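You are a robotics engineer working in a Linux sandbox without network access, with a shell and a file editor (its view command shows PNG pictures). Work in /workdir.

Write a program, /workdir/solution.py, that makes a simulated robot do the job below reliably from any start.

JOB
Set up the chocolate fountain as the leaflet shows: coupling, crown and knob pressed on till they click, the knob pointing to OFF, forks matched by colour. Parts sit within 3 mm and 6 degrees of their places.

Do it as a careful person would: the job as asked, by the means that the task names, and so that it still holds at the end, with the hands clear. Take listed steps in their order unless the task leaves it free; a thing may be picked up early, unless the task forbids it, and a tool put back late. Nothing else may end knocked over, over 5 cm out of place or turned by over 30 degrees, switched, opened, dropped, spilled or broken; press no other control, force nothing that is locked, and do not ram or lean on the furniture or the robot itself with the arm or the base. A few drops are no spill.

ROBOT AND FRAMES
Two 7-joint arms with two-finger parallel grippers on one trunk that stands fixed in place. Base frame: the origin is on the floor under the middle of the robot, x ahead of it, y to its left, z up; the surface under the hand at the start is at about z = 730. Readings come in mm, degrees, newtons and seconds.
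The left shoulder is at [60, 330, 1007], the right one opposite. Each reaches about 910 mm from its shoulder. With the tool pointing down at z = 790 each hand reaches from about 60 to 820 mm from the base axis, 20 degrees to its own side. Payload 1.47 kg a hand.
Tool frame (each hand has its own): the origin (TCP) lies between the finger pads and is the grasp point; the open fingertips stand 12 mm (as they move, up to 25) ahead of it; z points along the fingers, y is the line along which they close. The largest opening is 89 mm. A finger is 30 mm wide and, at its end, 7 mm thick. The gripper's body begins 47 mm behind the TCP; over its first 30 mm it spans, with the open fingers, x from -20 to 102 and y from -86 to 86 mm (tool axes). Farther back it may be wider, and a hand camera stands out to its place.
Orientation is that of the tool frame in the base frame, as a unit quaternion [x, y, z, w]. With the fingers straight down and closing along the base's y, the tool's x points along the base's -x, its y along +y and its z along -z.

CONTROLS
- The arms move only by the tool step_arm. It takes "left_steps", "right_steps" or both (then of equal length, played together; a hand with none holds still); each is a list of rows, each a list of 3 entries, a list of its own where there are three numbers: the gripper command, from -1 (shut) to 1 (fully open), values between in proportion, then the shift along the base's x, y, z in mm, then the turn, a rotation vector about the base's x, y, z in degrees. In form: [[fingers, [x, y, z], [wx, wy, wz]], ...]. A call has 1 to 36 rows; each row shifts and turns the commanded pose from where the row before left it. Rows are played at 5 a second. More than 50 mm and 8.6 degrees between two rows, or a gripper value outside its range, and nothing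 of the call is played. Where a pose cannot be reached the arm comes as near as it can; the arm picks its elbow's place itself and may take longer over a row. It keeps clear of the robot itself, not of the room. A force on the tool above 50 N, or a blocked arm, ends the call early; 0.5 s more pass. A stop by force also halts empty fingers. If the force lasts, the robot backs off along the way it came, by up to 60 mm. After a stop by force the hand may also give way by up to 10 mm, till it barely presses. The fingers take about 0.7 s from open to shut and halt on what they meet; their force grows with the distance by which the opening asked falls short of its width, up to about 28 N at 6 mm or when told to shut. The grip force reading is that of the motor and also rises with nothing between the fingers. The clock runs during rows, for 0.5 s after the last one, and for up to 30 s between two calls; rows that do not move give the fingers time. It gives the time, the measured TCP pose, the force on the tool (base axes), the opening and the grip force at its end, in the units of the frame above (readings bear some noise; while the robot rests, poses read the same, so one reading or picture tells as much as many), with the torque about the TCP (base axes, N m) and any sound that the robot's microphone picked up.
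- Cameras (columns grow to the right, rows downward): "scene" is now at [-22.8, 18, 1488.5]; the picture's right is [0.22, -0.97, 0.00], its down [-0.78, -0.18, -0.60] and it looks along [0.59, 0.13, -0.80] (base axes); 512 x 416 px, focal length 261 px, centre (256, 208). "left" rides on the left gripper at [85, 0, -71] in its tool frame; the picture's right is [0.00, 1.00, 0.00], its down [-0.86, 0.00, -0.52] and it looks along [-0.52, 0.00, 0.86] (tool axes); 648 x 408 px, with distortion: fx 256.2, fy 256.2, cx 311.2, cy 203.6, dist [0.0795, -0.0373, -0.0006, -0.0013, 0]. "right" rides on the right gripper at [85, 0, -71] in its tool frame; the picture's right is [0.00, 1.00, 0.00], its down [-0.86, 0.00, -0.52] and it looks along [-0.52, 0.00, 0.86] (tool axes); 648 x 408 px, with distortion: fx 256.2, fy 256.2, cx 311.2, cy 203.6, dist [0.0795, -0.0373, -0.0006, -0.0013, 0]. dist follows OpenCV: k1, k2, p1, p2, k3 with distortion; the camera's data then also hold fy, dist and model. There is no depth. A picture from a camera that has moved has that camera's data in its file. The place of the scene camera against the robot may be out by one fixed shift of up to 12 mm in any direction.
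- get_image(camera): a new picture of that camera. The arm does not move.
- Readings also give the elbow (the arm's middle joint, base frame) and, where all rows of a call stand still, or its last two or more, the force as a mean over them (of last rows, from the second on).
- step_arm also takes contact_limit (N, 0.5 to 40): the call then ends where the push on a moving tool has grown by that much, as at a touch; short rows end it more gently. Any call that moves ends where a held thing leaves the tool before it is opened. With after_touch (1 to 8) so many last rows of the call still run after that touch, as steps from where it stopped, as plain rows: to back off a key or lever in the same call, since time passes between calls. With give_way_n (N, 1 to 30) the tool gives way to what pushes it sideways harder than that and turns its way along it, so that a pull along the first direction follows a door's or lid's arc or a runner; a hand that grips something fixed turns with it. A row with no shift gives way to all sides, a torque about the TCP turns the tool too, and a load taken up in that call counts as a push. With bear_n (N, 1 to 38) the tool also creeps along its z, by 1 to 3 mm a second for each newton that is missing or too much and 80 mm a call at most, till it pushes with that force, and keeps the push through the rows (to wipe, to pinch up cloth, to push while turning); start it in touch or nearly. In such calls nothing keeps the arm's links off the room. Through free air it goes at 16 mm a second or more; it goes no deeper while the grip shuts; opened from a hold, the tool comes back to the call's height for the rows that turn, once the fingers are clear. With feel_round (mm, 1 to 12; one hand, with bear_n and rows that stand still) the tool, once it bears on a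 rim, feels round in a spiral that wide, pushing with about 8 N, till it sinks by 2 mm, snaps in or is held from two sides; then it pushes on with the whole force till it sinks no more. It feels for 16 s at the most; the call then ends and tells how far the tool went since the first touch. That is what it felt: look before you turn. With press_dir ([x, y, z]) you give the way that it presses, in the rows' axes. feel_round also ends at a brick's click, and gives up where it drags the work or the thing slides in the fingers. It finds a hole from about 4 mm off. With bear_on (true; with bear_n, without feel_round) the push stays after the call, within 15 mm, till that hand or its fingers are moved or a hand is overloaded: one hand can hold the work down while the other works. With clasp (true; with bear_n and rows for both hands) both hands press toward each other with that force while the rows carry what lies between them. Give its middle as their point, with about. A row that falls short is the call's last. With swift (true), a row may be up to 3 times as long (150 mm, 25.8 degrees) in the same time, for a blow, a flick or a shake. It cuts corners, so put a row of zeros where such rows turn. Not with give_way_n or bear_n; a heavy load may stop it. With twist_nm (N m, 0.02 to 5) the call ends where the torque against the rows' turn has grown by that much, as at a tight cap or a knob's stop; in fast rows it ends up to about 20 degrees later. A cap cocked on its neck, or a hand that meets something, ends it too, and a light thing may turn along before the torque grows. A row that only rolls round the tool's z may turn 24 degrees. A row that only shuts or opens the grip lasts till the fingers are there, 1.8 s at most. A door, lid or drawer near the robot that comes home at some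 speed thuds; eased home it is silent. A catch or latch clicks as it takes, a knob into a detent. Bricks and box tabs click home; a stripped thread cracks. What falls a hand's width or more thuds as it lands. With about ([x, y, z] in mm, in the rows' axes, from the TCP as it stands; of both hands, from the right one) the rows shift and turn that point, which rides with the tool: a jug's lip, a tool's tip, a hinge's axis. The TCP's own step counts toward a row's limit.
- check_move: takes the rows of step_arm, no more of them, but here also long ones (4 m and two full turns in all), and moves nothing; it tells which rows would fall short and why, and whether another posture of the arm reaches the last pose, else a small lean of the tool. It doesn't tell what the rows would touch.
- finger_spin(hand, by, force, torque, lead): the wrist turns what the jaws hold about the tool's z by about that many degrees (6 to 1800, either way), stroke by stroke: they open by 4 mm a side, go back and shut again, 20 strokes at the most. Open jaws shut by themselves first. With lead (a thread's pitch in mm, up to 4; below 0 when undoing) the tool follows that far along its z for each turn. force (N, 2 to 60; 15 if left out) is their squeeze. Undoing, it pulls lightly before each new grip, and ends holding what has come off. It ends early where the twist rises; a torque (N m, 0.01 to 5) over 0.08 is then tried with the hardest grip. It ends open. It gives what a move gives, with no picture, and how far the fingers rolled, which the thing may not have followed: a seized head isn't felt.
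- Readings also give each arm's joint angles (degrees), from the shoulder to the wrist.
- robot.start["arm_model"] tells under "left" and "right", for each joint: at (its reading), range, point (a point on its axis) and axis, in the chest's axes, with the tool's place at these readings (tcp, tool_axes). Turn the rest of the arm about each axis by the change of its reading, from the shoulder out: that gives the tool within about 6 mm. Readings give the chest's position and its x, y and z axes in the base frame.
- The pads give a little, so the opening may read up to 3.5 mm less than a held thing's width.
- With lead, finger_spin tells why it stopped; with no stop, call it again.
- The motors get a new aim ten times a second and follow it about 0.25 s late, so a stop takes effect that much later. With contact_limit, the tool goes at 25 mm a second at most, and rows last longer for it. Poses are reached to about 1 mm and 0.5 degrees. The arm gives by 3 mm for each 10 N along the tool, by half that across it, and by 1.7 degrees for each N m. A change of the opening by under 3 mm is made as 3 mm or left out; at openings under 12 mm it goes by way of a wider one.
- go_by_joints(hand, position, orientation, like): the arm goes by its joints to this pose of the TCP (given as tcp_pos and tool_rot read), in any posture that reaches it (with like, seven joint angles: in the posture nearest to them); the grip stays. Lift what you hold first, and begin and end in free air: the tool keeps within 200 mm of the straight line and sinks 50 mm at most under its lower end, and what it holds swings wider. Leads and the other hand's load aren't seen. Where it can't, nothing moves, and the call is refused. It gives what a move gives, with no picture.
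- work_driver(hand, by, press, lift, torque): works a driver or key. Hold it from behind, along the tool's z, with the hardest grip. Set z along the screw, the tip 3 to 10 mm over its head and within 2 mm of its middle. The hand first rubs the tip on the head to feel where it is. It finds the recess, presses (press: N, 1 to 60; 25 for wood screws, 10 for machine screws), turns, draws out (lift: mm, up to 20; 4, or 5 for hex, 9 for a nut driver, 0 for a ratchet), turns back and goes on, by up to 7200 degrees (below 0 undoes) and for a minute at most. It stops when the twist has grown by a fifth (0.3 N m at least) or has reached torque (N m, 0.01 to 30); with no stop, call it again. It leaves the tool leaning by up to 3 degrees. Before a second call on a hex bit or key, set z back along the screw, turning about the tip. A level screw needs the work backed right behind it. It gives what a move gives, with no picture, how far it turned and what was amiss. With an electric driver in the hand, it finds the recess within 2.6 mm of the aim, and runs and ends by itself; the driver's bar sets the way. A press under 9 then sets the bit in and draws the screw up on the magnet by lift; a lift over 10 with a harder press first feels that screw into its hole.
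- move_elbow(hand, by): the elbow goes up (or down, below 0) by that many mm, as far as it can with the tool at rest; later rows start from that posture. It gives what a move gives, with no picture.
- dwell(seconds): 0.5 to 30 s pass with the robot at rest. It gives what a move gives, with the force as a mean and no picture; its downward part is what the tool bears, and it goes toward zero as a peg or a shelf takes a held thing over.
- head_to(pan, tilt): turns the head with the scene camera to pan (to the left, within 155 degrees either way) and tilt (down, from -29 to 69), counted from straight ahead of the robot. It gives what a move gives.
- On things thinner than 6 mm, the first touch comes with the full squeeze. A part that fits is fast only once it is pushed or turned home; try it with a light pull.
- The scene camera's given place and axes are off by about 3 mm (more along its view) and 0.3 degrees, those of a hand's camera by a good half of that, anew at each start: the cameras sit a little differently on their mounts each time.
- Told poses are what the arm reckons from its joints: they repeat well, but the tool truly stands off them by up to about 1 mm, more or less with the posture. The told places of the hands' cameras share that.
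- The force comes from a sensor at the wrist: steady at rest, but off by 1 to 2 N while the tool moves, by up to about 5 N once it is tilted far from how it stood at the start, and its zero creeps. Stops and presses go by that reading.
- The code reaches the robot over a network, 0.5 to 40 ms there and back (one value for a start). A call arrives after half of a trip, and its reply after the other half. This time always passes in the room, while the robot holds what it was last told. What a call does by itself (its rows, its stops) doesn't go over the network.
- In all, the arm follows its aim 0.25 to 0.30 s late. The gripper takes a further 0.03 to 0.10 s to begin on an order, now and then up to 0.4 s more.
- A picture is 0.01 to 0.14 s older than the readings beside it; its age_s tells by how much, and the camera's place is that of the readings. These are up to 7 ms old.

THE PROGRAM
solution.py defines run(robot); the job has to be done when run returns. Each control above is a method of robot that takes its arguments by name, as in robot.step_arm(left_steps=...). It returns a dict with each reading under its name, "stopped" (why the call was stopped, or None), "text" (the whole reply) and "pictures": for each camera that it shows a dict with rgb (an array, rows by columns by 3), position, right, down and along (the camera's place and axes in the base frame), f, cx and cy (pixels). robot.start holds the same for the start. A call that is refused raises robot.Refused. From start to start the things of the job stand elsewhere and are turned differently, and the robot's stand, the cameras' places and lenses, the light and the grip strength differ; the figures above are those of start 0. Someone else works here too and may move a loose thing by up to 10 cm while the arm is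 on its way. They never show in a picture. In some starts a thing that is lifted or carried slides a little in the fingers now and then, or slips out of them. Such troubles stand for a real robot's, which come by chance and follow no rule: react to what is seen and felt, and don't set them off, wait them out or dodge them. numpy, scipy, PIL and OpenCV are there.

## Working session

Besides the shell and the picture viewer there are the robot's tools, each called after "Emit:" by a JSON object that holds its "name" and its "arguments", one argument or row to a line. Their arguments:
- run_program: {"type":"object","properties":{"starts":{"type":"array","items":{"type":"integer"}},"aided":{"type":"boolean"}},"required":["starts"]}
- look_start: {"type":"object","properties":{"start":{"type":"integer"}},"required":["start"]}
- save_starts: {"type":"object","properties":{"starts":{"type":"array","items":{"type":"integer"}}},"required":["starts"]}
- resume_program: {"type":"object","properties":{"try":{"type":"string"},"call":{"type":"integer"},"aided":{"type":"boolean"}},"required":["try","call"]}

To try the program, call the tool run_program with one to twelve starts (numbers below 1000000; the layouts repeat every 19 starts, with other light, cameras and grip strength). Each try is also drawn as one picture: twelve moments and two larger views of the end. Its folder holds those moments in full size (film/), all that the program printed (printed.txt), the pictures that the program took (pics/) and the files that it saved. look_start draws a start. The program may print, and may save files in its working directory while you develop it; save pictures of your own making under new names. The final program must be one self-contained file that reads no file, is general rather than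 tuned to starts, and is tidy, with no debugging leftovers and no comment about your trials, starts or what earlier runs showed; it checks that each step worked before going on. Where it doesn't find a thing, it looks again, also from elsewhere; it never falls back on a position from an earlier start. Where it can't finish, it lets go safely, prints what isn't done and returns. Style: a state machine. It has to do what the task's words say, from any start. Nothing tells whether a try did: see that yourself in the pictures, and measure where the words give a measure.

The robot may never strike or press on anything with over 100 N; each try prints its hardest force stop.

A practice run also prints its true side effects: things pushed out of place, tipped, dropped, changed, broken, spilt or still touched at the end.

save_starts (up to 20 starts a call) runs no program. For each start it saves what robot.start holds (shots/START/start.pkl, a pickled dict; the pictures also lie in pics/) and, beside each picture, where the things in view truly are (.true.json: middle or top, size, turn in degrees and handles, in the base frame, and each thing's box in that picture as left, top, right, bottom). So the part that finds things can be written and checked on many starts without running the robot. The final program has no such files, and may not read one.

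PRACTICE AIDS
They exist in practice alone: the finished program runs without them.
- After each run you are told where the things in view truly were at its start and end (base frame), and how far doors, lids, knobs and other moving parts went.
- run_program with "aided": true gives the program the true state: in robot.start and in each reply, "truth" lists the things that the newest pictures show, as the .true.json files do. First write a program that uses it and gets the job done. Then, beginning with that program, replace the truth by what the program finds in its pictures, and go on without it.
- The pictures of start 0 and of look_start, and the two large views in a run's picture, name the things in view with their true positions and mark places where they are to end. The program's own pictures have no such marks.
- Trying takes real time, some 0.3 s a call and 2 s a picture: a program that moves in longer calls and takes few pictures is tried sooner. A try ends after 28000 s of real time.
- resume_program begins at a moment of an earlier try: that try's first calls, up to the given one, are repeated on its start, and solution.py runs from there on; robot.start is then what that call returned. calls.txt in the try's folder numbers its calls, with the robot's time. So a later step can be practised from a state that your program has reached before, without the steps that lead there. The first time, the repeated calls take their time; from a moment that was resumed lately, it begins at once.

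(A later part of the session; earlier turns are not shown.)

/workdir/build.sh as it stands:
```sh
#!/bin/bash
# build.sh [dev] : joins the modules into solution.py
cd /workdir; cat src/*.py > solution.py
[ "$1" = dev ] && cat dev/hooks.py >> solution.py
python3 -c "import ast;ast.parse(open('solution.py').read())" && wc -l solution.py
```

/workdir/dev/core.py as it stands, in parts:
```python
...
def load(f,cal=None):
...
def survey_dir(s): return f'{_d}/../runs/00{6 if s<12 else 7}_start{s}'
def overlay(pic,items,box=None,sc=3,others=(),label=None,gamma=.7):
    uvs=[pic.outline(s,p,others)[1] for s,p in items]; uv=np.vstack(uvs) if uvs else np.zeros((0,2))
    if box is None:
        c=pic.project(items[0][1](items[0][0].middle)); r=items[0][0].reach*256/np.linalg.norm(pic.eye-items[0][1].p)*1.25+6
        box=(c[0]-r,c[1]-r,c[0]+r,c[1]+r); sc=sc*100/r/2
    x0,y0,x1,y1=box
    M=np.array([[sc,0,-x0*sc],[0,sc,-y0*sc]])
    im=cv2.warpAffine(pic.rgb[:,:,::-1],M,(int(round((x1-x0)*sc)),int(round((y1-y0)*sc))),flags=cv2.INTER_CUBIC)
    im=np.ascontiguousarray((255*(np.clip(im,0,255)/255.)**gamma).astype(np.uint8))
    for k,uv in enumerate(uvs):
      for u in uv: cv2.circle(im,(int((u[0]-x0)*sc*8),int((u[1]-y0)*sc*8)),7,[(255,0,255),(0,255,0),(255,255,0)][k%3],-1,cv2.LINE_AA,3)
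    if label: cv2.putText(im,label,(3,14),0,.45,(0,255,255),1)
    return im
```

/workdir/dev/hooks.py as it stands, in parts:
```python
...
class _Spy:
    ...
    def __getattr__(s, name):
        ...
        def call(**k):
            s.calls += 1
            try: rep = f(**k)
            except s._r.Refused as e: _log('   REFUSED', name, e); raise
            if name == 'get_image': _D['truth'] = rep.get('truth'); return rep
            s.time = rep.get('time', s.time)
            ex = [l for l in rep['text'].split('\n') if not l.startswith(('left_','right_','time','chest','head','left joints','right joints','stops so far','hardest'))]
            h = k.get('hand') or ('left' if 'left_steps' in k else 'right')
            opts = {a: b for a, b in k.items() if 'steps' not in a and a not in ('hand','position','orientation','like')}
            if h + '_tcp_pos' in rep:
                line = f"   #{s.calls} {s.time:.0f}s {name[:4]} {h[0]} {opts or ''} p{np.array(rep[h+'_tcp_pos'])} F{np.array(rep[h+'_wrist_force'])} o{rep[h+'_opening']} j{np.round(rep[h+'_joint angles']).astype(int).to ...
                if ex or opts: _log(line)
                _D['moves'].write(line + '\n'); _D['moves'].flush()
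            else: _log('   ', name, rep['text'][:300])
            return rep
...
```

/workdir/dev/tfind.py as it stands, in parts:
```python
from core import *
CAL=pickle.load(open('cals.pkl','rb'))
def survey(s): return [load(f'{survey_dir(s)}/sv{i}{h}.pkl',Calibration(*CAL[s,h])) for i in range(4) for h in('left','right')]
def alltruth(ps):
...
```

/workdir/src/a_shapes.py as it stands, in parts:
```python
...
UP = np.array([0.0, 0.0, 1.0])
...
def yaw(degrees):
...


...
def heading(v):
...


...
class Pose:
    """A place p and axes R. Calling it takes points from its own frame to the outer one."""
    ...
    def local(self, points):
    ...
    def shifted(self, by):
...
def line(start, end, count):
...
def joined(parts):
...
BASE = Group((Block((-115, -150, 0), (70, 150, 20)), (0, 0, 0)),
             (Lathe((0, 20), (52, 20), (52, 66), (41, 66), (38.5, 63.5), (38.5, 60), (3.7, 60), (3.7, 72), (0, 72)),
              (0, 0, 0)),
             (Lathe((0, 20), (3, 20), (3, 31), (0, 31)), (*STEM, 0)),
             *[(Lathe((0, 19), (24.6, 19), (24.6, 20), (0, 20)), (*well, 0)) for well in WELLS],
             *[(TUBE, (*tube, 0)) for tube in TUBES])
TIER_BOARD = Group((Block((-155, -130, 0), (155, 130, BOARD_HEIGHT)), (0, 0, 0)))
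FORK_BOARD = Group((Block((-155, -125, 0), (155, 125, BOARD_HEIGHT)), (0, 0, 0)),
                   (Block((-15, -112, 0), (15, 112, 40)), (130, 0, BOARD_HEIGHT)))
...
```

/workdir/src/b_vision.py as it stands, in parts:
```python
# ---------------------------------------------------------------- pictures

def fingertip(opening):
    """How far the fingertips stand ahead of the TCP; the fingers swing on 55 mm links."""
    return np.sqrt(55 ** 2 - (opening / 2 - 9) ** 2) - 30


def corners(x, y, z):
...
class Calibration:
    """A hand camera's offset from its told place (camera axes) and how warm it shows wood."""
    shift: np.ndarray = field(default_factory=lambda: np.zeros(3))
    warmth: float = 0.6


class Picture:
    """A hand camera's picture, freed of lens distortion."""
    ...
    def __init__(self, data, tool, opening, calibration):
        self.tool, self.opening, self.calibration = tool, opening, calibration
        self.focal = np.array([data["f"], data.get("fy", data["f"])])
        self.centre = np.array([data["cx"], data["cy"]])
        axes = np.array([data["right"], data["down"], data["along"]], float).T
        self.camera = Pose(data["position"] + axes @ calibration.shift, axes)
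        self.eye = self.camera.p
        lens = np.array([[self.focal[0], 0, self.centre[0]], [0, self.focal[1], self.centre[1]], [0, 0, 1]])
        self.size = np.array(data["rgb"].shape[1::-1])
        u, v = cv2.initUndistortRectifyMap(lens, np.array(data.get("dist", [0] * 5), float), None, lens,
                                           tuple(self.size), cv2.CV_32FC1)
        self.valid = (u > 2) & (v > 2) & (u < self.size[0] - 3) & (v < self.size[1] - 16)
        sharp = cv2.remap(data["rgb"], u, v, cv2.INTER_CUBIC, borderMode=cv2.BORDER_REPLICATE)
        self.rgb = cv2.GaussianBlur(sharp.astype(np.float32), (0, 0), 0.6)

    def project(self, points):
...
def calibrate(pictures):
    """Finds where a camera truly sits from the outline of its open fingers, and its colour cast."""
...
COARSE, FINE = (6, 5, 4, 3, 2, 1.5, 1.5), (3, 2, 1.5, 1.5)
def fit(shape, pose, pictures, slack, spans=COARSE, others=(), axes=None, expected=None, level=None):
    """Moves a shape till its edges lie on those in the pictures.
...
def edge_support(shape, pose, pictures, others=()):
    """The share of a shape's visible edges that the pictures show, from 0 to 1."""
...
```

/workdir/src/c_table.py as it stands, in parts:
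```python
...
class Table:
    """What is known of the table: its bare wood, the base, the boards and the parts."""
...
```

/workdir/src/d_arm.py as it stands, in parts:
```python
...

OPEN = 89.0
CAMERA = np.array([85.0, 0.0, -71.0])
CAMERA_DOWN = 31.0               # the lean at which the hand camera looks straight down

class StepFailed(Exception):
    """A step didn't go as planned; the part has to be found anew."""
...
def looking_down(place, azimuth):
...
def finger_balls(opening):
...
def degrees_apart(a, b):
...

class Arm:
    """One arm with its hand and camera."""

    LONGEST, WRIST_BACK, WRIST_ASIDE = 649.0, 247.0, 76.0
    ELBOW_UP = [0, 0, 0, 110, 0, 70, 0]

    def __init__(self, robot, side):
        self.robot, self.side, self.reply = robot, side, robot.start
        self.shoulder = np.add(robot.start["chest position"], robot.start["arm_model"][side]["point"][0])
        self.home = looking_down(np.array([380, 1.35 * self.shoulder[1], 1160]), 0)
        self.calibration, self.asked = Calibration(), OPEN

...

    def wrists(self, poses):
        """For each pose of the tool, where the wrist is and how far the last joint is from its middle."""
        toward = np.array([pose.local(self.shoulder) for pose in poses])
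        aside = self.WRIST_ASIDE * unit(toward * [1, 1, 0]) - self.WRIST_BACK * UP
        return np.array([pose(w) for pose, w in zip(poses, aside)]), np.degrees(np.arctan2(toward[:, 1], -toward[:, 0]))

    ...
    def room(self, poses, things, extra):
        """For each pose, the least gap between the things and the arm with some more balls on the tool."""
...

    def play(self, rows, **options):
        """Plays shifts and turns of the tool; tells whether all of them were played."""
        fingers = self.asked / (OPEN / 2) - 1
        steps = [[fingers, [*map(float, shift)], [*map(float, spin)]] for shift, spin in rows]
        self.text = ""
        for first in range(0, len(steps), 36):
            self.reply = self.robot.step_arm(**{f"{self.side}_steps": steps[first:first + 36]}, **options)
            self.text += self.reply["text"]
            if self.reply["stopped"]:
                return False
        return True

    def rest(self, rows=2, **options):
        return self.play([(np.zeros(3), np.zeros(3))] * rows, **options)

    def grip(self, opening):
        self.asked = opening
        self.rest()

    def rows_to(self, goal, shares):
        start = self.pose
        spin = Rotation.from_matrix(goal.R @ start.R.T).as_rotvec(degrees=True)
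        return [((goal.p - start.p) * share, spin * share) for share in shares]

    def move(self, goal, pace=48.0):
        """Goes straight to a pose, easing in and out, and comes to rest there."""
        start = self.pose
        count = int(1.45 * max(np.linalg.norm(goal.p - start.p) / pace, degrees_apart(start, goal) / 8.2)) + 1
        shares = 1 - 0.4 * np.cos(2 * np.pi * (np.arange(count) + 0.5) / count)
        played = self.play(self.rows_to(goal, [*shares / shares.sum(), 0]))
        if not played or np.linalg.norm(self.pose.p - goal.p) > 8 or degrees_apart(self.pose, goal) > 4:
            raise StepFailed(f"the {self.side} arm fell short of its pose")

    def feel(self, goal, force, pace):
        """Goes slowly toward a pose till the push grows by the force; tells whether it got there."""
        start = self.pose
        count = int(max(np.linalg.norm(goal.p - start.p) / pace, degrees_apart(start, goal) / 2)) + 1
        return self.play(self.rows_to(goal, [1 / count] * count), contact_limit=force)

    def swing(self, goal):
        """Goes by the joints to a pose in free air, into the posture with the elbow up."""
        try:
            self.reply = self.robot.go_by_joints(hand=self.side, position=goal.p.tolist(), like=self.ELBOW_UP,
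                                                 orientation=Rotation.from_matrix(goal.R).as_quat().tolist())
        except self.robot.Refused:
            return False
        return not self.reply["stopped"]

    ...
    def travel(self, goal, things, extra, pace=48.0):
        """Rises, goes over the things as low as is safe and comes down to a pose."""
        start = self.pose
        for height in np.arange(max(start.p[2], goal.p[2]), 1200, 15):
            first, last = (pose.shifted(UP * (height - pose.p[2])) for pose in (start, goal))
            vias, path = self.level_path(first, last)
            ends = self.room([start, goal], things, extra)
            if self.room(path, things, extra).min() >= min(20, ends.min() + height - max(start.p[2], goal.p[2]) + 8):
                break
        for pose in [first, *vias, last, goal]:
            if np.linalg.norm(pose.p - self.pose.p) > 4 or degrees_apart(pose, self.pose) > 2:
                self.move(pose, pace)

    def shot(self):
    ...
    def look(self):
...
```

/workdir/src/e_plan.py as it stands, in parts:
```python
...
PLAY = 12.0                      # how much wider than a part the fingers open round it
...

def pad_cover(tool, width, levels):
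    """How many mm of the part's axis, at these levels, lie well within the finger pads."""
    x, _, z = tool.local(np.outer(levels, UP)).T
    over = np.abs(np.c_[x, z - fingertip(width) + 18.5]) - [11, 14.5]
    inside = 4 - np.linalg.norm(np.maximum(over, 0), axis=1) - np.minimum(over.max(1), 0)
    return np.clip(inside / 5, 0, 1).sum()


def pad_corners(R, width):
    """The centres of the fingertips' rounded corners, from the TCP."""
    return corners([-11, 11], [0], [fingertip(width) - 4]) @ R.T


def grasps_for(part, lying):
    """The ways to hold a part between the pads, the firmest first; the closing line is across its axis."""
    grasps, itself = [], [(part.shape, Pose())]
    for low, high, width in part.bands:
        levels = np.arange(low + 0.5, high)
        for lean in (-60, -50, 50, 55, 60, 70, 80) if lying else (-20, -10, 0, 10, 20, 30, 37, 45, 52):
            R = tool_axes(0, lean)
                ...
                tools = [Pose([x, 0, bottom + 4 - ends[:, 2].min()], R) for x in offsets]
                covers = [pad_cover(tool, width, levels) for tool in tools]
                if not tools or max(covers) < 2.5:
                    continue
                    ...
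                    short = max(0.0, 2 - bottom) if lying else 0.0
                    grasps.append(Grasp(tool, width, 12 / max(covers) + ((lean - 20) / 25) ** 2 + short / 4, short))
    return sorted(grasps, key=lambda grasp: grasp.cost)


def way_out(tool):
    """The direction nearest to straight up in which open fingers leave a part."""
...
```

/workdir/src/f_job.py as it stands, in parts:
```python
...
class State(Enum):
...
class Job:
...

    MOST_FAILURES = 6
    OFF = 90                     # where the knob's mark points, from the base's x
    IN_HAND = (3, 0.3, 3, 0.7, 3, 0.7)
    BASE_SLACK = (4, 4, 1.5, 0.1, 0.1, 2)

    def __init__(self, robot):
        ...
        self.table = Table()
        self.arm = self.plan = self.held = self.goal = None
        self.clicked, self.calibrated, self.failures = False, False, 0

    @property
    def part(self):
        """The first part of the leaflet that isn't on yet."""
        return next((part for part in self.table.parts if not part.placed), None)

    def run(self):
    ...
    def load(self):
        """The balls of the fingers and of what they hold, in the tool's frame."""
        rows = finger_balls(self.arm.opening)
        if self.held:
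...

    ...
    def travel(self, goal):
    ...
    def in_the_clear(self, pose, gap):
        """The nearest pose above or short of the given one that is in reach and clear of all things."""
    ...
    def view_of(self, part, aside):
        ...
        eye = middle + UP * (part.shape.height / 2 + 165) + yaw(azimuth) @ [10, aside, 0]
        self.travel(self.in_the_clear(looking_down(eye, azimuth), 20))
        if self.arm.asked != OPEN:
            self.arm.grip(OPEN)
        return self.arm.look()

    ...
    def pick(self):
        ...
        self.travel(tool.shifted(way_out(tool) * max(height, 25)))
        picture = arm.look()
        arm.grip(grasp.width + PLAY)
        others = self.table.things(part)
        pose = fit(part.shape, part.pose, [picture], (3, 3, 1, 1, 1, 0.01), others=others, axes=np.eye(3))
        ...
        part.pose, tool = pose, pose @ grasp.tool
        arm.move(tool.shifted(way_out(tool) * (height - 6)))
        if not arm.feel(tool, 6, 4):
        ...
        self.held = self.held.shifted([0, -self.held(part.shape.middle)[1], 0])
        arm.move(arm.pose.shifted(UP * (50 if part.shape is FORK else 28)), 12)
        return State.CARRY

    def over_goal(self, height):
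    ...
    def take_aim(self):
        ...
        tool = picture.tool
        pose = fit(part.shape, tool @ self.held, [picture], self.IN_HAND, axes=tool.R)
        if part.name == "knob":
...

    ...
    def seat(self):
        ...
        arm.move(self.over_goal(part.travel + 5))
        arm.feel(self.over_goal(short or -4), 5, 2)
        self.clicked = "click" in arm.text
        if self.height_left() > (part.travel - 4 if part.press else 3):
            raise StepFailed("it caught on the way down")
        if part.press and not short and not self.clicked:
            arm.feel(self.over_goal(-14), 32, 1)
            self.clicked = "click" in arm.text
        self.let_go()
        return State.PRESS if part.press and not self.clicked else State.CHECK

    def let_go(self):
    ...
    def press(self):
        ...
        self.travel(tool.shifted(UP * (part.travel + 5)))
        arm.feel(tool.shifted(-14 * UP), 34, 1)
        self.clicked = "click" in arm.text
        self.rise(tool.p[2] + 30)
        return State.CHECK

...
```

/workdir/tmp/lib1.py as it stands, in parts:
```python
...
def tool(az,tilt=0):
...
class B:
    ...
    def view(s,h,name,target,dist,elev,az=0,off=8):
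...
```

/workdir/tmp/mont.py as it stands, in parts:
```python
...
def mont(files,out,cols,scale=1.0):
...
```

```bash
cd /workdir; cat > dev/view.py <<'E'
from core import *
NAME={'knob':'control knob','coupling':'drive coupling','basin':'fountain basin','auger':'fountain auger','tower':'fountain tower','crown':'fountain crown','raspberries':'cup of raspberries','marshmallows':'cup of marshmallows'}
def P(x): return x and Pose(*x)
def rundir(r):
    return r if os.path.isdir(r) else sorted(glob.glob(f'/workdir/runs/{int(r.split("_")[0]):03d}_start{r.split("_")[1] if "_" in r else "*"}'))[0]
def get(r,n,cal=None):
    f=glob.glob(f'{rundir(r)}/p{n:03d}_*.pkl')[0]; d=pickle.load(open(f,'rb')); data=dict(d['data']); data['rgb']=cv2.imdecode(data['rgb'],1)
    pic=Picture(data,Pose(*d['tool']),d['opening'],cal or Calibration(*d['cal'])); pic.d=d; pic.name=os.path.basename(f)[:-4]; pic.truth=d['truth']; pic.data=data
    tb=Table(); tb.base=P(d['base']); tb.boards=[(s,P(b)) for s,b in zip((FORK_BOARD,TIER_BOARD),d['boards'])]
    for p,(n_,pose,placed,seat) in zip(tb.parts,d['parts']): p.pose,p.placed,p.seat=P(pose),placed,seat
    pic.table=tb; pic.part=next((p for p in tb.parts if p.name==d['part']),None); pic.held=P(d['held']); pic.goal=P(d['goal'])
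    return pic
def true_for(pic,part,near=None):
    T=[t for t in pic.truth or [] if t['name']==NAME.get(part.name,'fondue fork' if 'fork' in part.name else part.name)]
    return min(T,key=lambda t:np.linalg.norm(np.array(t['centre'])-(near if near is not None else 0)),default=None)
if __name__=='__main__':
    # view.py run mode cols n n n ...   mode: f(ull) p(lain full) c(rop with overlay) r(aw crop)
    r,mode,cols=sys.argv[1],sys.argv[2],int(sys.argv[3]); ims=[]
    for n in sys.argv[4:]:
        rr=r
        if ':' in n: rr,n=n.split(':')
        pic=get(rr,int(n)); part=pic.part; items=[]
        pose=pic.tool@pic.held if pic.held else part and part.pose
        if pose: items.append((part.shape,pose))
        if mode in 'fp':
            if pic.table.base: items.append((BASE,pic.table.base))
            ims.append(overlay(pic,items if mode=='f' else [],(0,0,648,408),1 if cols<3 else .7,label=pic.name))
        else:
            c=pic.project(pose(part.shape.middle)); rad=min(part.shape.reach*256/np.linalg.norm(pic.eye-pose(part.shape.middle))*1.3+14,200)
            ims.append(overlay(pic,items if mode=='c' else [],(c[0]-rad,c[1]-rad,c[0]+rad,c[1]+rad),160/rad,label=pic.name))
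    mont(ims,'/workdir/tmp/a.png',cols,1)
E
cd dev; python3 view.py 8 c 4 13 14 15 16 17 18 19 20
```

```text
(no output)
```

View /workdir/tmp/a.png

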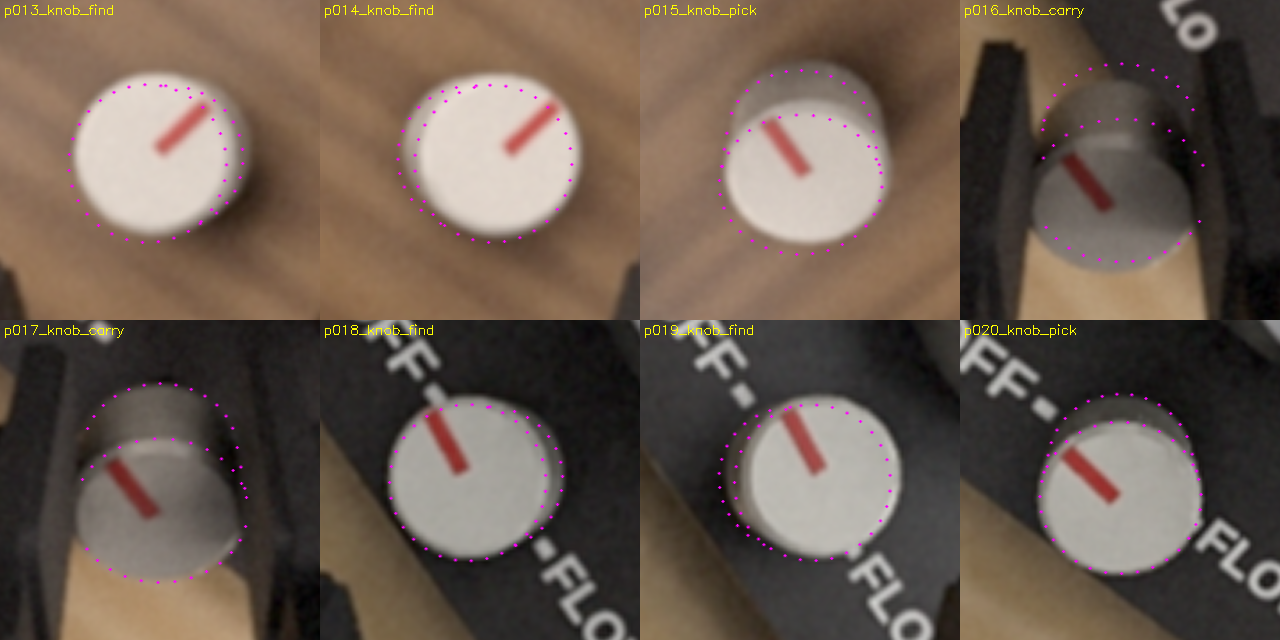

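```bash
cd /workdir/dev; cat > t1.py <<'E'
from view import *
for n in (13,14,15,16,17,18,19,20):
    pic=get('8',n); part=pic.part; t=true_for(pic,part); c=np.array(t['centre'],float)
    g=pic.tool@pic.held if pic.held else part.pose
    o=f'{n} {pic.d["side"]} '
    for sl in ((9,9,.01,.01,.01,.01),(9,9,9,.01,.01,.01),(9,9,9,9,9,.01)):
        g0=Pose([*g(part.shape.middle)[:2],c[2]-9])
        p=fit(part.shape,g0,[pic],sl,COARSE+FINE)
        o+=f' {(p(part.shape.middle)-c)@pic.tool.R} t{p.tilt:.1f} s{edge_support(part.shape,p,[pic]):.2f}|'
    print(o, pic.camera.local(c))
for h,ns in (('left',range(1,7)),('right',range(7,13))):
    print(h,calibrate([get('8',n,Calibration()) for n in ns]))
for n in (13,14,15,18,19,20): print(n,calibrate([get('8',n,Calibration())]).shift)
E
python3 t1.py; python3 view.py 8 f 2 1 15
```

```text
13 left  [2.19 0.58 1.31] t0.0 s0.74| [2.55 0.75 0.75] t0.0 s0.75| [ 1.   -0.77  1.68] t10.6 s0.73| [-43.48  11.45 173.31]
14 left  [2.15 0.48 1.3 ] t0.0 s0.74| [2.45 0.33 0.83] t0.0 s0.75| [2.75 0.19 0.36] t1.5 s0.76| [ 45.65  12.63 174.8 ]
15 left  [ 3.64 -1.09  0.65] t0.0 s0.63| [ 2.48 -1.14  1.77] t0.0 s0.67| [ 1.08 -1.1   3.02] t4.5 s0.72| [  2.53  28.51 152.38]
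16 left  [ 1.48 -1.11  0.25] t0.0 s0.44| [-1.38 -1.22  2.78] t0.0 s0.51| [-1.61 -1.63  2.85] t4.6 s0.61| [  1.25  37.19 128.51]
17 left  [ 0.94 -1.04  0.18] t0.0 s0.56| [-0.54 -0.85  1.78] t0.0 s0.61| [-1.03 -1.17  2.12] t5.8 s0.56| [  1.02  37.2  128.86]
18 right  [0.97 0.39 0.59] t0.0 s0.79| [0.82 0.32 0.8 ] t0.0 s0.79| [0.75 0.42 1.67] t3.4 s0.67| [-45.56   8.84 175.4 ]
19 right  [1.05 0.51 0.64] t0.0 s0.77| [1.26 0.41 0.33] t0.0 s0.77| [1.35 0.38 0.06] t1.3 s0.79| [ 44.65   8.7  175.92]
20 right  [1.06 0.06 0.38] t0.0 s0.76| [0.77 0.08 0.7 ] t0.0 s0.76| [0.9  0.09 0.46] t1.7 s0.80| [ -0.32  30.08 157.95]
left Calibration(shift=array([-1.05, -1.52,  0.7 ]), warmth=np.float32(0.58203936))
right Calibration(shift=array([ 0.5,  1.8, -2.9]), warmth=np.float32(0.47205448))
13 [ 0.35 -1.4  -4.22]
14 [-1.27 -0.47  0.75]
15 [-0.8   0.85  1.02]
18 [-0.12  2.05 -2.85]
19 [-0.2   2.02 -3.  ]
20 [ 0.05  1.65 -2.6 ]Traceback (most recent call last):
  File "/workdir/dev/view.py", line 27, in <module>
    ims.append(overlay(pic,items if mode=='f' else [],(0,0,648,408),1 if cols<3 else .7,label=pic.name))
               ~~~~~~~^^^^^^^^^^^^^^^^^^^^^^^^^^^^^^^^^^^^^^^^^^^^^^^^^^^^^^^^^^^^^^^^^^^^^^^^^^^^^^^^^
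  File "/workdir/dev/core.py", line 20, in overlay
    im=cv2.warpAffine(pic.rgb[:,:,::-1],M,(int(round((x1-x0)*sc)),int(round((y1-y0)*sc))),flags=cv2.INTER_CUBIC)
cv2.error: OpenCV(4.12.0) /io/opencv/modules/imgproc/src/imgwarp.cpp:2729: error: (-215:Assertion failed) (M0.type() == CV_32F || M0.type() == CV_64F) && M0.rows == 2 && M0.cols == 3 in function 'warpAffine'
```

View /workdir/tmp/a.png

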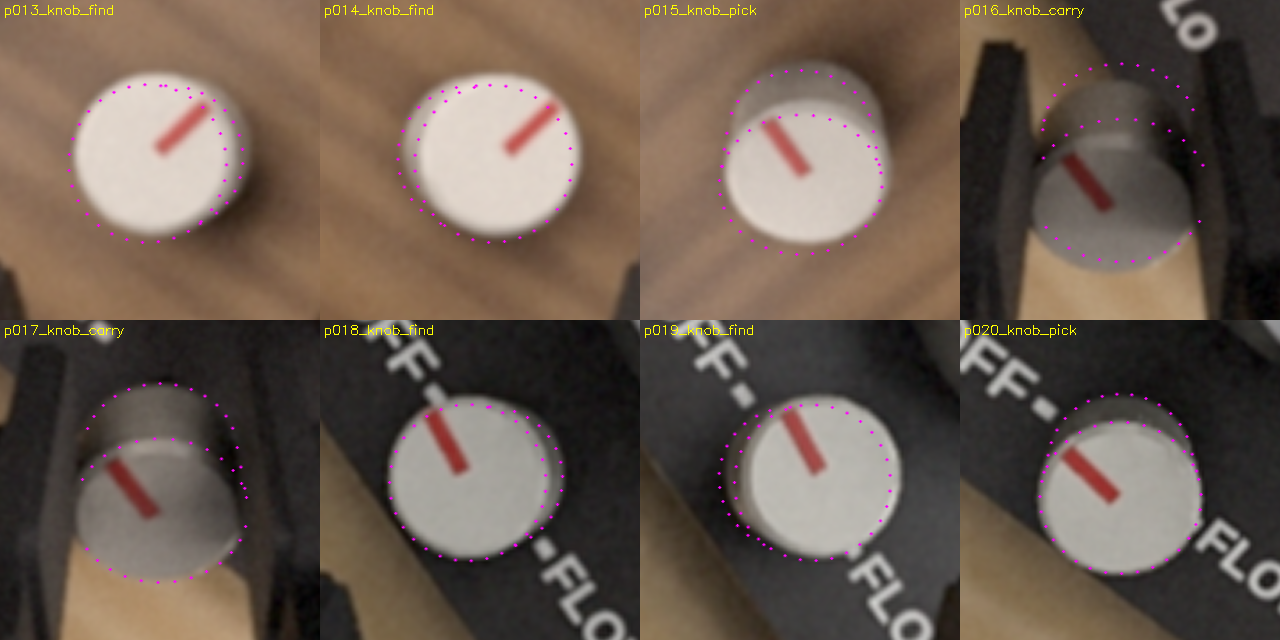

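```bash
cd /workdir/dev; sed -i 's/M=np.array(\[\[sc,0,-x0\*sc\],\[0,sc,-y0\*sc\]\])/M=np.array([[sc,0,-x0*sc],[0,sc,-y0*sc]],float)/' core.py; cat > t1.py <<'E'
from view import *
def fpts(pic):
    gap = pic.opening / 2 + 0.5
    rims = [([11, gap, 11.1], [-11, gap, 11.1], 10), ([-14.9, gap, 7], [-14.9, gap, -20], 14),([16, gap + 3.5, 10], [16, gap + 6.5, 10], 4), ([16, gap + 6.9, 10], [16, gap + 6.9, -2], 8)]
    points,_,_=joined([line(np.multiply(a,[1,s,1]),np.multiply(b,[1,s,1]),c) for a,b,c in rims for s in(1,-1)])
    return pic.project(pic.tool(points))
ims=[]
ps=[get('8',n) for n in range(1,7)]
mx=get('8',1); l=np.max([p.rgb@np.float32([1,0,-.7]) for p in ps],0); mx.rgb=np.dstack([l*2.5]*3)
for pic in ps+[mx,get('8',15)]:
    box=(160,200,460,330); sc=2.1
    im=overlay(pic,[],box,sc,label=pic.name)
    for u in (fpts(pic)-box[:2])*sc: cv2.circle(im,(int(u[0]*8),int(u[1]*8)),6,(255,0,255),-1,cv2.LINE_AA,3)
    ims.append(im)
mont(ims,'../tmp/a.png',2,1)
E
python3 t1.py
```

```text
(no output)
```

View /workdir/tmp/a.png

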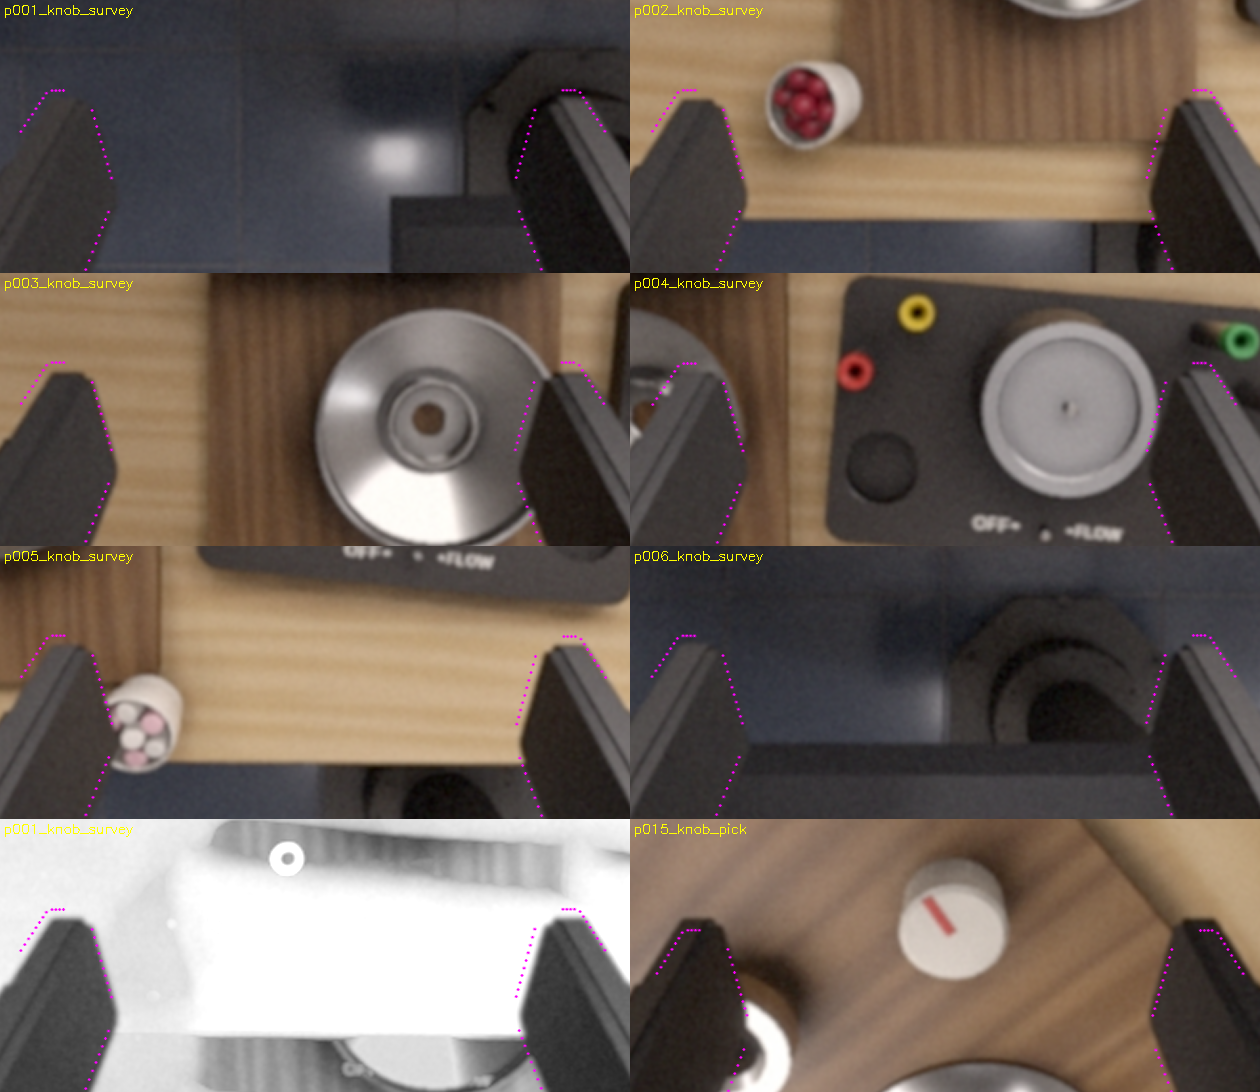

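```bash
cd /workdir/dev; cat > t1.py <<'E'
from view import *
for n in range(1,24):
    p=get('8',n,Calibration()); print(n,p.d['side'],p.tool.local(p.eye),Rotation.from_matrix(p.tool.R.T@p.camera.R).as_euler('zyx',degrees=True),p.opening,p.data['age_s'],p.d['cal'][0])
E
python3 t1.py
```

```text
1 left [ 84.11   0.87 -71.76] [ 90.03 -31.09  -0.03] 88.9 0.021 [0. 0. 0.]
2 left [ 84.12   0.46 -71.88] [ 89.93 -31.08  -0.12] 88.9 0.02 [0. 0. 0.]
3 left [ 84.26   0.8  -71.91] [ 89.93 -31.18  -0.09] 88.9 0.042 [0. 0. 0.]
4 left [ 84.21   0.84 -71.93] [ 90.11 -31.08   0.07] 88.9 0.016 [0. 0. 0.]
5 left [ 84.     0.75 -71.79] [ 89.92 -31.06   0.  ] 88.9 0.038 [0. 0. 0.]
6 left [ 84.12   0.71 -71.87] [ 90.02 -31.14  -0.04] 88.9 0.036 [0. 0. 0.]
7 right [ 85.94  -0.76 -71.01] [ 89.97 -31.14  -0.01] 88.9 0.045 [0. 0. 0.]
8 right [ 85.89  -0.75 -71.24] [ 90.   -31.12  -0.01] 88.9 0.043 [0. 0. 0.]
9 right [ 85.54  -0.82 -71.24] [ 89.98 -31.07  -0.07] 88.9 0.042 [0. 0. 0.]
10 right [ 85.77  -0.98 -71.22] [ 89.96 -31.11  -0.09] 88.9 0.029 [0. 0. 0.]
11 right [ 85.9   -0.93 -71.26] [ 89.95 -31.08  -0.14] 88.9 0.038 [0. 0. 0.]
12 right [ 85.39  -0.74 -71.57] [ 89.95 -31.06  -0.03] 88.9 0.026 [0. 0. 0.]
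13 left [ 85.29   1.42 -71.21] [ 89.95 -31.08   0.01] 88.9 0.022 [-1.05 -1.52  0.7 ]
14 left [ 85.     1.25 -71.49] [ 90.03 -31.05   0.04] 88.9 0.032 [-1.05 -1.52  0.7 ]
15 left [ 86.49   0.97 -70.72] [ 90.08 -31.14   0.16] 88.9 0.045 [-1.05 -1.52  0.7 ]
16 left [ 83.8   -0.5  -71.48] [ 89.95 -31.12   0.  ] 28.4 0.038 [-1.05 -1.52  0.7 ]
17 left [ 83.66  -0.23 -71.21] [ 90.08 -31.16  -0.05] 28.4 0.039 [-1.05 -1.52  0.7 ]
18 right [ 86.14  -0.18 -70.89] [ 89.96 -31.16  -0.03] 88.9 0.05 [ 0.5  1.8 -2.9]
19 right [ 86.13  -0.04 -70.89] [ 89.98 -31.17  -0.03] 88.9 0.037 [ 0.5  1.8 -2.9]
20 right [ 85.87  -0.37 -71.51] [ 90.02 -31.13  -0.08] 88.9 0.043 [ 0.5  1.8 -2.9]
21 right [ 86.19  -0.16 -71.57] [ 90.05 -31.14   0.01] 29.3 0.036 [ 0.5  1.8 -2.9]
22 right [ 85.95   0.12 -71.01] [ 89.92 -31.23  -0.06] 28.8 0.031 [ 0.5  1.8 -2.9]
23 left [ 84.28   1.09 -71.64] [ 89.93 -31.12  -0.06] 88.4 0.015 [-1.05 -1.52  0.7 ]
```

```bash
cd /workdir; python3 - <<'E'
s=open('src/b_vision.py').read()
s=s.replace('Pose(data["position"] + axes @ calibration.shift, axes)','Pose(tool(CAMERA) + axes @ calibration.shift, axes)')
s=s.replace('''pictures

def fingertip''','''pictures

CAMERA = np.array([85.0, 0.0, -71.0])


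def fingertip''',1)
s=s.replace("A hand camera's offset from its told place (camera axes)","A hand camera's offset from its mount (camera axes)")
open('src/b_vision.py','w').write(s)
s=open('src/d_arm.py').read()
s=s.replace('CAMERA = np.array([85.0, 0.0, -71.0])\n','')
open('src/d_arm.py','w').write(s)
E
cd dev; cat > t1.py <<'E'
from view import *
C={h:calibrate([get('8',n,Calibration()) for n in ns]) for h,ns in (('left',range(1,7)),('right',range(7,13)))}
print(C)
for n in (13,14,15,16,17,18,19,20):
    pic=get('8',n); pic=get('8',n,C[pic.d['side']]); part=pic.part; t=true_for(pic,part); c=np.array(t['centre'],float)
    g=pic.tool@pic.held if pic.held else part.pose
    o=f'{n} {pic.d["side"]} '
    for sl in ((9,9,.01,.01,.01,.01),(9,9,9,.01,.01,.01),(9,9,9,9,9,.01)):
        g0=Pose([*g(part.shape.middle)[:2],c[2]-9])
        p=fit(part.shape,g0,[pic],sl,COARSE+FINE)
        o+=f' {(p(part.shape.middle)-c)@pic.tool.R} t{p.tilt:.1f} s{edge_support(part.shape,p,[pic]):.2f}|'
    print(o)
for n in (13,14,15,18,19,20): print(n,calibrate([get('8',n,Calibration())]).shift)
print(pic.data['right'],pic.data['position'])
cals={}
for s in range(19):
    for h in ('left','right'):
        c=calibrate([load(f'{survey_dir(s)}/sv{i}{h}.pkl') for i in range(4)]); cals[s,h]=(c.shift,c.warmth)
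pickle.dump(cals,open('cals.pkl','wb')); print(np.array([v[0] for v in cals.values()]).std(0),np.array([v[0] for v in cals.values()]).mean(0))
E
python3 t1.py
```

```text
{'left': Calibration(shift=array([-0.17, -0.38,  0.5 ]), warmth=np.float32(0.58203936)), 'right': Calibration(shift=array([-0.25,  1.  , -3.45]), warmth=np.float32(0.47205448))}
13 left  [1.07 0.05 0.64] t0.0 s0.74| [1.43 0.24 0.11] t0.0 s0.75| [-0.25 -1.37  0.95] t11.8 s0.73|
14 left  [1.39 0.05 0.84] t0.0 s0.75| [ 1.55 -0.05  0.56] t0.0 s0.75| [ 1.91 -0.18  0.05] t1.5 s0.76|
15 left  [ 0.73 -1.19  0.12] t0.0 s0.65| [ 0.09 -1.23  0.76] t0.0 s0.66| [-0.42 -1.12  1.2 ] t2.4 s0.68|
16 left  [1.51 0.6  0.26] t0.0 s0.43| [-1.2   0.04  2.6 ] t0.0 s0.53| [-0.9   0.64  2.1 ] t4.5 s0.57|
17 left  [0.9  0.11 0.17] t0.0 s0.57| [-0.25  0.21  1.4 ] t0.0 s0.57| [-0.2   0.21  1.31] t0.5 s0.58|
18 right  [ 0.77 -0.19  0.46] t0.0 s0.79| [ 0.66 -0.24  0.62] t0.0 s0.79| [ 0.94 -0.14  0.17] t1.4 s0.80|
19 right  [ 0.87 -0.18  0.52] t0.0 s0.77| [ 1.1  -0.3   0.17] t0.0 s0.77| [-0.42  1.32  1.1 ] t11.1 s0.71|
20 right  [ 1.44 -0.33  0.52] t0.0 s0.75| [ 0.87 -0.3   1.14] t0.0 s0.76| [ 0.99 -0.28  0.92] t1.7 s0.80|
13 [ 1.77 -1.5  -4.58]
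14 [-0.02 -0.23  0.4 ]
15 [ 0.17 -0.55  0.5 ]
18 [-0.3   1.02 -3.4 ]
19 [-0.25  0.97 -3.52]
20 [-0.33  1.18 -3.45]
[ 0.56 -0.83  0.  ] [536.8 200.9 904.8]
[0.9  0.98 1.76] [-0.07 -0.12 -0.33]
```

```bash
cd /workdir; python3 - <<'E'
s=open('src/d_arm.py').read()
a=s.index('    def play(self'); b=s.index('    def swing(self')
s=s[:a]+'''    def play(self, rows, **options):
        """Plays shifts and turns of the tool; tells whether all of them were played."""
        fingers = self.asked / (OPEN / 2) - 1
        steps = [[fingers, [*map(float, shift)], [*map(float, spin)]] for shift, spin in rows]
        for first in range(0, len(steps), 36):
            self.reply = self.robot.step_arm(**{f"{self.side}_steps": steps[first:first + 36]}, **options)
            self.heard += [line for line in self.reply["text"].splitlines() if line.startswith("heard")]
            if self.reply["stopped"]:
                return False
        return True

    def grip(self, opening):
        self.asked = opening
        self.play([STILL] * 2)

    def move(self, *poses, pace=48.0):
        """Goes straight from pose to pose, easing in and out, and comes to rest at the last."""
        calls, start = [[]], self.pose
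        for goal in poses:
            count = int(1.45 * max(np.linalg.norm(goal.p - start.p) / pace, degrees_apart(start, goal) / 8.2)) + 1
            shares = 1 - 0.4 * np.cos(2 * np.pi * (np.arange(count) + 0.5) / count)
            if len(calls[-1]) + count > 35:
                calls.append([])
            calls[-1] += [*rows_between(start, goal, shares / shares.sum()), STILL]
            start = goal
        played = all(self.play(rows) for rows in calls)
        if not played or np.linalg.norm(self.pose.p - start.p) > 8 or degrees_apart(self.pose, start) > 4:
            raise StepFailed(f"the {self.side} arm fell short of its pose")

    def feel(self, goal, force, pace):
        """Goes slowly toward a pose till the push grows by the force; tells whether it got there."""
        start = self.pose
        count = int(max(np.linalg.norm(goal.p - start.p) / pace, degrees_apart(start, goal) / 2)) + 1
        played = self.play(rows_between(start, goal, [1 / count] * count), contact_limit=force)
        given = self.pose.p - goal.p
        if played and np.linalg.norm(given) > 2:
            self.play([(given / 2, np.zeros(3))] * 2)
        return played and np.linalg.norm(given) <= 2

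'''+s[b:]
s=s.replace('''        for pose in [first, *vias, last, goal]:
            if np.linalg.norm(pose.p - self.pose.p) > 4 or degrees_apart(pose, self.pose) > 2:
                self.move(pose, pace)
''','''        self.move(*[first] * bool(height > start.p[2] + 2), *vias, *[last] * bool(height > goal.p[2] + 2), goal, pace=pace)
''')
s=s.replace('''class Arm:''','''def rows_between(start, end, shares):
    spin = Rotation.from_matrix(end.R @ start.R.T).as_rotvec(degrees=True)
    return [((end.p - start.p) * share, spin * share) for share in shares]


class Arm:''')
s=s.replace("OPEN = 89.0\n","OPEN = 89.0\nSTILL = (np.zeros(3), np.zeros(3))\n")
s=s.replace("self.calibration, self.asked = Calibration(), OPEN","self.calibration, self.asked, self.heard = Calibration(), OPEN, []")
s=s.replace('''        for height in np.arange(max(start.p[2], goal.p[2]), 1200, 15):''','''        ends = self.room([start, goal], things, extra)
        for height in np.arange(max(start.p[2], goal.p[2]), 1200, 15):''')
s=s.replace('''            ends = self.room([start, goal], things, extra)
            if self.room(path, things, extra).min() >= min(20, ends.min() + height - max(start.p[2], goal.p[2]) + 8):''','''            if self.room(path, things, extra).min() >= (20 if np.linalg.norm(first.p - last.p) > 80 else min(20, ends.min() - 2)):''')
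s=s.replace('''    def wrists(self''','''    @property
    def clicked(self):
        return any("snap" in line or "click" in line for line in self.heard)

    def wrists(self''')
open('src/d_arm.py','w').write(s)

s=open('src/e_plan.py').read()
a=s.index('def pad_cover'); b=s.index('def pad_corners')
s=s[:a]+'''def pad_cover(tool, width, levels, doubt):
    """How many mm of the part's axis, at these levels, lie well within the pads if it is off by the doubt."""
    x, _, z = np.moveaxis(tool.local(corners([-doubt, doubt], [0], levels).reshape(2, -1, 3)), -1, 0)
    over = np.abs(np.dstack([x, z - fingertip(width) + 18.5])) - [11, 14.5]
    inside = 4 - np.linalg.norm(np.maximum(over, 0), axis=-1) - np.minimum(over.max(-1), 0)
    return np.clip(inside / 4, 0, 1).sum(1).min()


'''+s[b:]
s=s.replace("pad_cover(tool, width, levels) for","pad_cover(tool, width, levels, 1 if lying else 2.5) for")
s=s.replace("((lean - 20) / 25) ** 2","((lean - 28) / 25) ** 2").replace("max(covers) < 2.5","max(covers) < 2")
open('src/e_plan.py','w').write(s)

s=open('src/f_job.py').read()
s=s.replace('''        self.travel(self.in_the_clear(looking_down(eye, azimuth), 20))
        if self.arm.asked != OPEN:
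            self.arm.grip(OPEN)
''','''        self.arm.asked = OPEN
        self.travel(self.in_the_clear(looking_down(eye, azimuth), 20))
''')
s=s.replace("rows = finger_balls(self.arm.opening)","rows = finger_balls(self.arm.opening if self.held else self.arm.asked)")
s=s.replace('''        picture = arm.look()
        arm.grip(grasp.width + PLAY)
''','''        picture = arm.look()
        arm.asked = grasp.width + PLAY
''')
s=s.replace("arm.move(tool.shifted(way_out(tool) * (height - 6)))","arm.move(tool.shifted(way_out(tool) * (height - 6)), pace=2)")
s=s.replace("else 28)), 12)","else 28)), pace=12)")
s=s.replace('''        arm.feel(self.over_goal(short or -4), 5, 2)
        self.clicked = "click" in arm.text
''','''        arm.heard.clear()
        arm.feel(self.over_goal(short or -4), 5, 2)
''')
s=s.replace('''        if part.press and not short and not self.clicked:
            arm.feel(self.over_goal(-14), 32, 1)
            self.clicked = "click" in arm.text
        self.let_go()
        return State.PRESS if part.press and not self.clicked else State.CHECK''','''        if part.press and not short and not arm.clicked:
            self.push(self.over_goal(0))
        self.let_go()
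        return State.PRESS if part.press and not arm.clicked else State.CHECK

    def push(self, home):
        """Pushes harder and harder till the part clicks."""
        for force in (12, 20, 28, 36):
            if not self.arm.clicked:
                self.arm.feel(home.shifted(-UP * (force / 2 + 4)), force, 1.2)''')
s=s.replace('''        arm.feel(tool.shifted(-14 * UP), 34, 1)
        self.clicked = "click" in arm.text
''','''        self.push(tool)
''')
s=s.replace("self.clicked, self.calibrated, self.failures = False, False, 0","self.calibrated, self.failures = False, 0")
s=s.replace('''        pose = fit(part.shape, tool @ self.held, [picture], self.IN_HAND, axes=tool.R)''','''        pose = fit(part.shape, tool @ self.held, [picture], self.IN_HAND, axes=yaw(heading(tool.R[:, 1]) - 90))''')
s=s.replace("IN_HAND = (3, 0.3, 3, 0.7, 3, 0.7)","IN_HAND = (3, 0.3, 0.4, 0.5, 1.5, 0.01)")
s=s.replace("MOST_FAILURES = 6","MOST_FAILURES = 2")
open('src/f_job.py','w').write(s)
s=open('dev/hooks.py').read()
s=s.replace("self.clicked","self.arm.clicked")
s=s.replace("e[:150] for e in ex","e.replace('the force on the tool changed by as much as was asked; the commanded pose now lies on the row','TOUCH@').split('@')[0][:150] for e in ex")
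open('dev/hooks.py','w').write(s)
E
./build.sh dev; cd dev; OMP_NUM_THREADS=1 timeout 550 python3 -u tplan.py 0 1
```

```text
1578 solution.py
0 base [580. 157.] | kno l c2.0 l20 az-75>10 1s | cou r c9.1 l70 az91>40 s3 0s | bas l c2.2 l10 az30>25 0s | aug l c0.4 l30 az-30>-35 0s | tow r c0.6 l30 az15>25 0s | lar r c4.6 l52 az30>25 1s | mid l c3.2 l10 az-30>-35 1s | sma l c2.7 l20 az-45>-50 0s | cro l c1.6 l30 az-30>-35 0s | ras l c1.3 l30 az0>-35 0s | mar r c1.0 l30 az60>55 0s | gre l c0.4 l30 az15>10 0s | blu l c0.4 l30 az0>-5 0s | yel l c0.5 l30 az0>-20 0s | red l c0.4 l30 az0>-5 0s 
1 base [529. 115.] | kno l c2.0 l20 az-90>6 1s | cou l c9.7 l70 az-114>21 s3 0s | bas l c2.2 l10 az-30>-24 0s | aug r c0.4 l30 az15>21 0s | tow r c0.6 l30 az15>21 0s | lar r c4.6 l52 az30>36 1s | mid l c3.2 l10 az-45>-39 1s | sma l c2.7 l20 az-45>-39 0s | cro l c1.5 l30 az-45>-39 0s | ras l c1.7 l10 az15>-9 1s | mar l c1.5 l30 az-30>6 0s | gre l c0.5 l30 az15>21 0s | blu l c0.4 l30 az-15>-24 0s | yel l c0.4 l30 az0>-9 0s | red l c0.4 l30 az0>6 0s 
```

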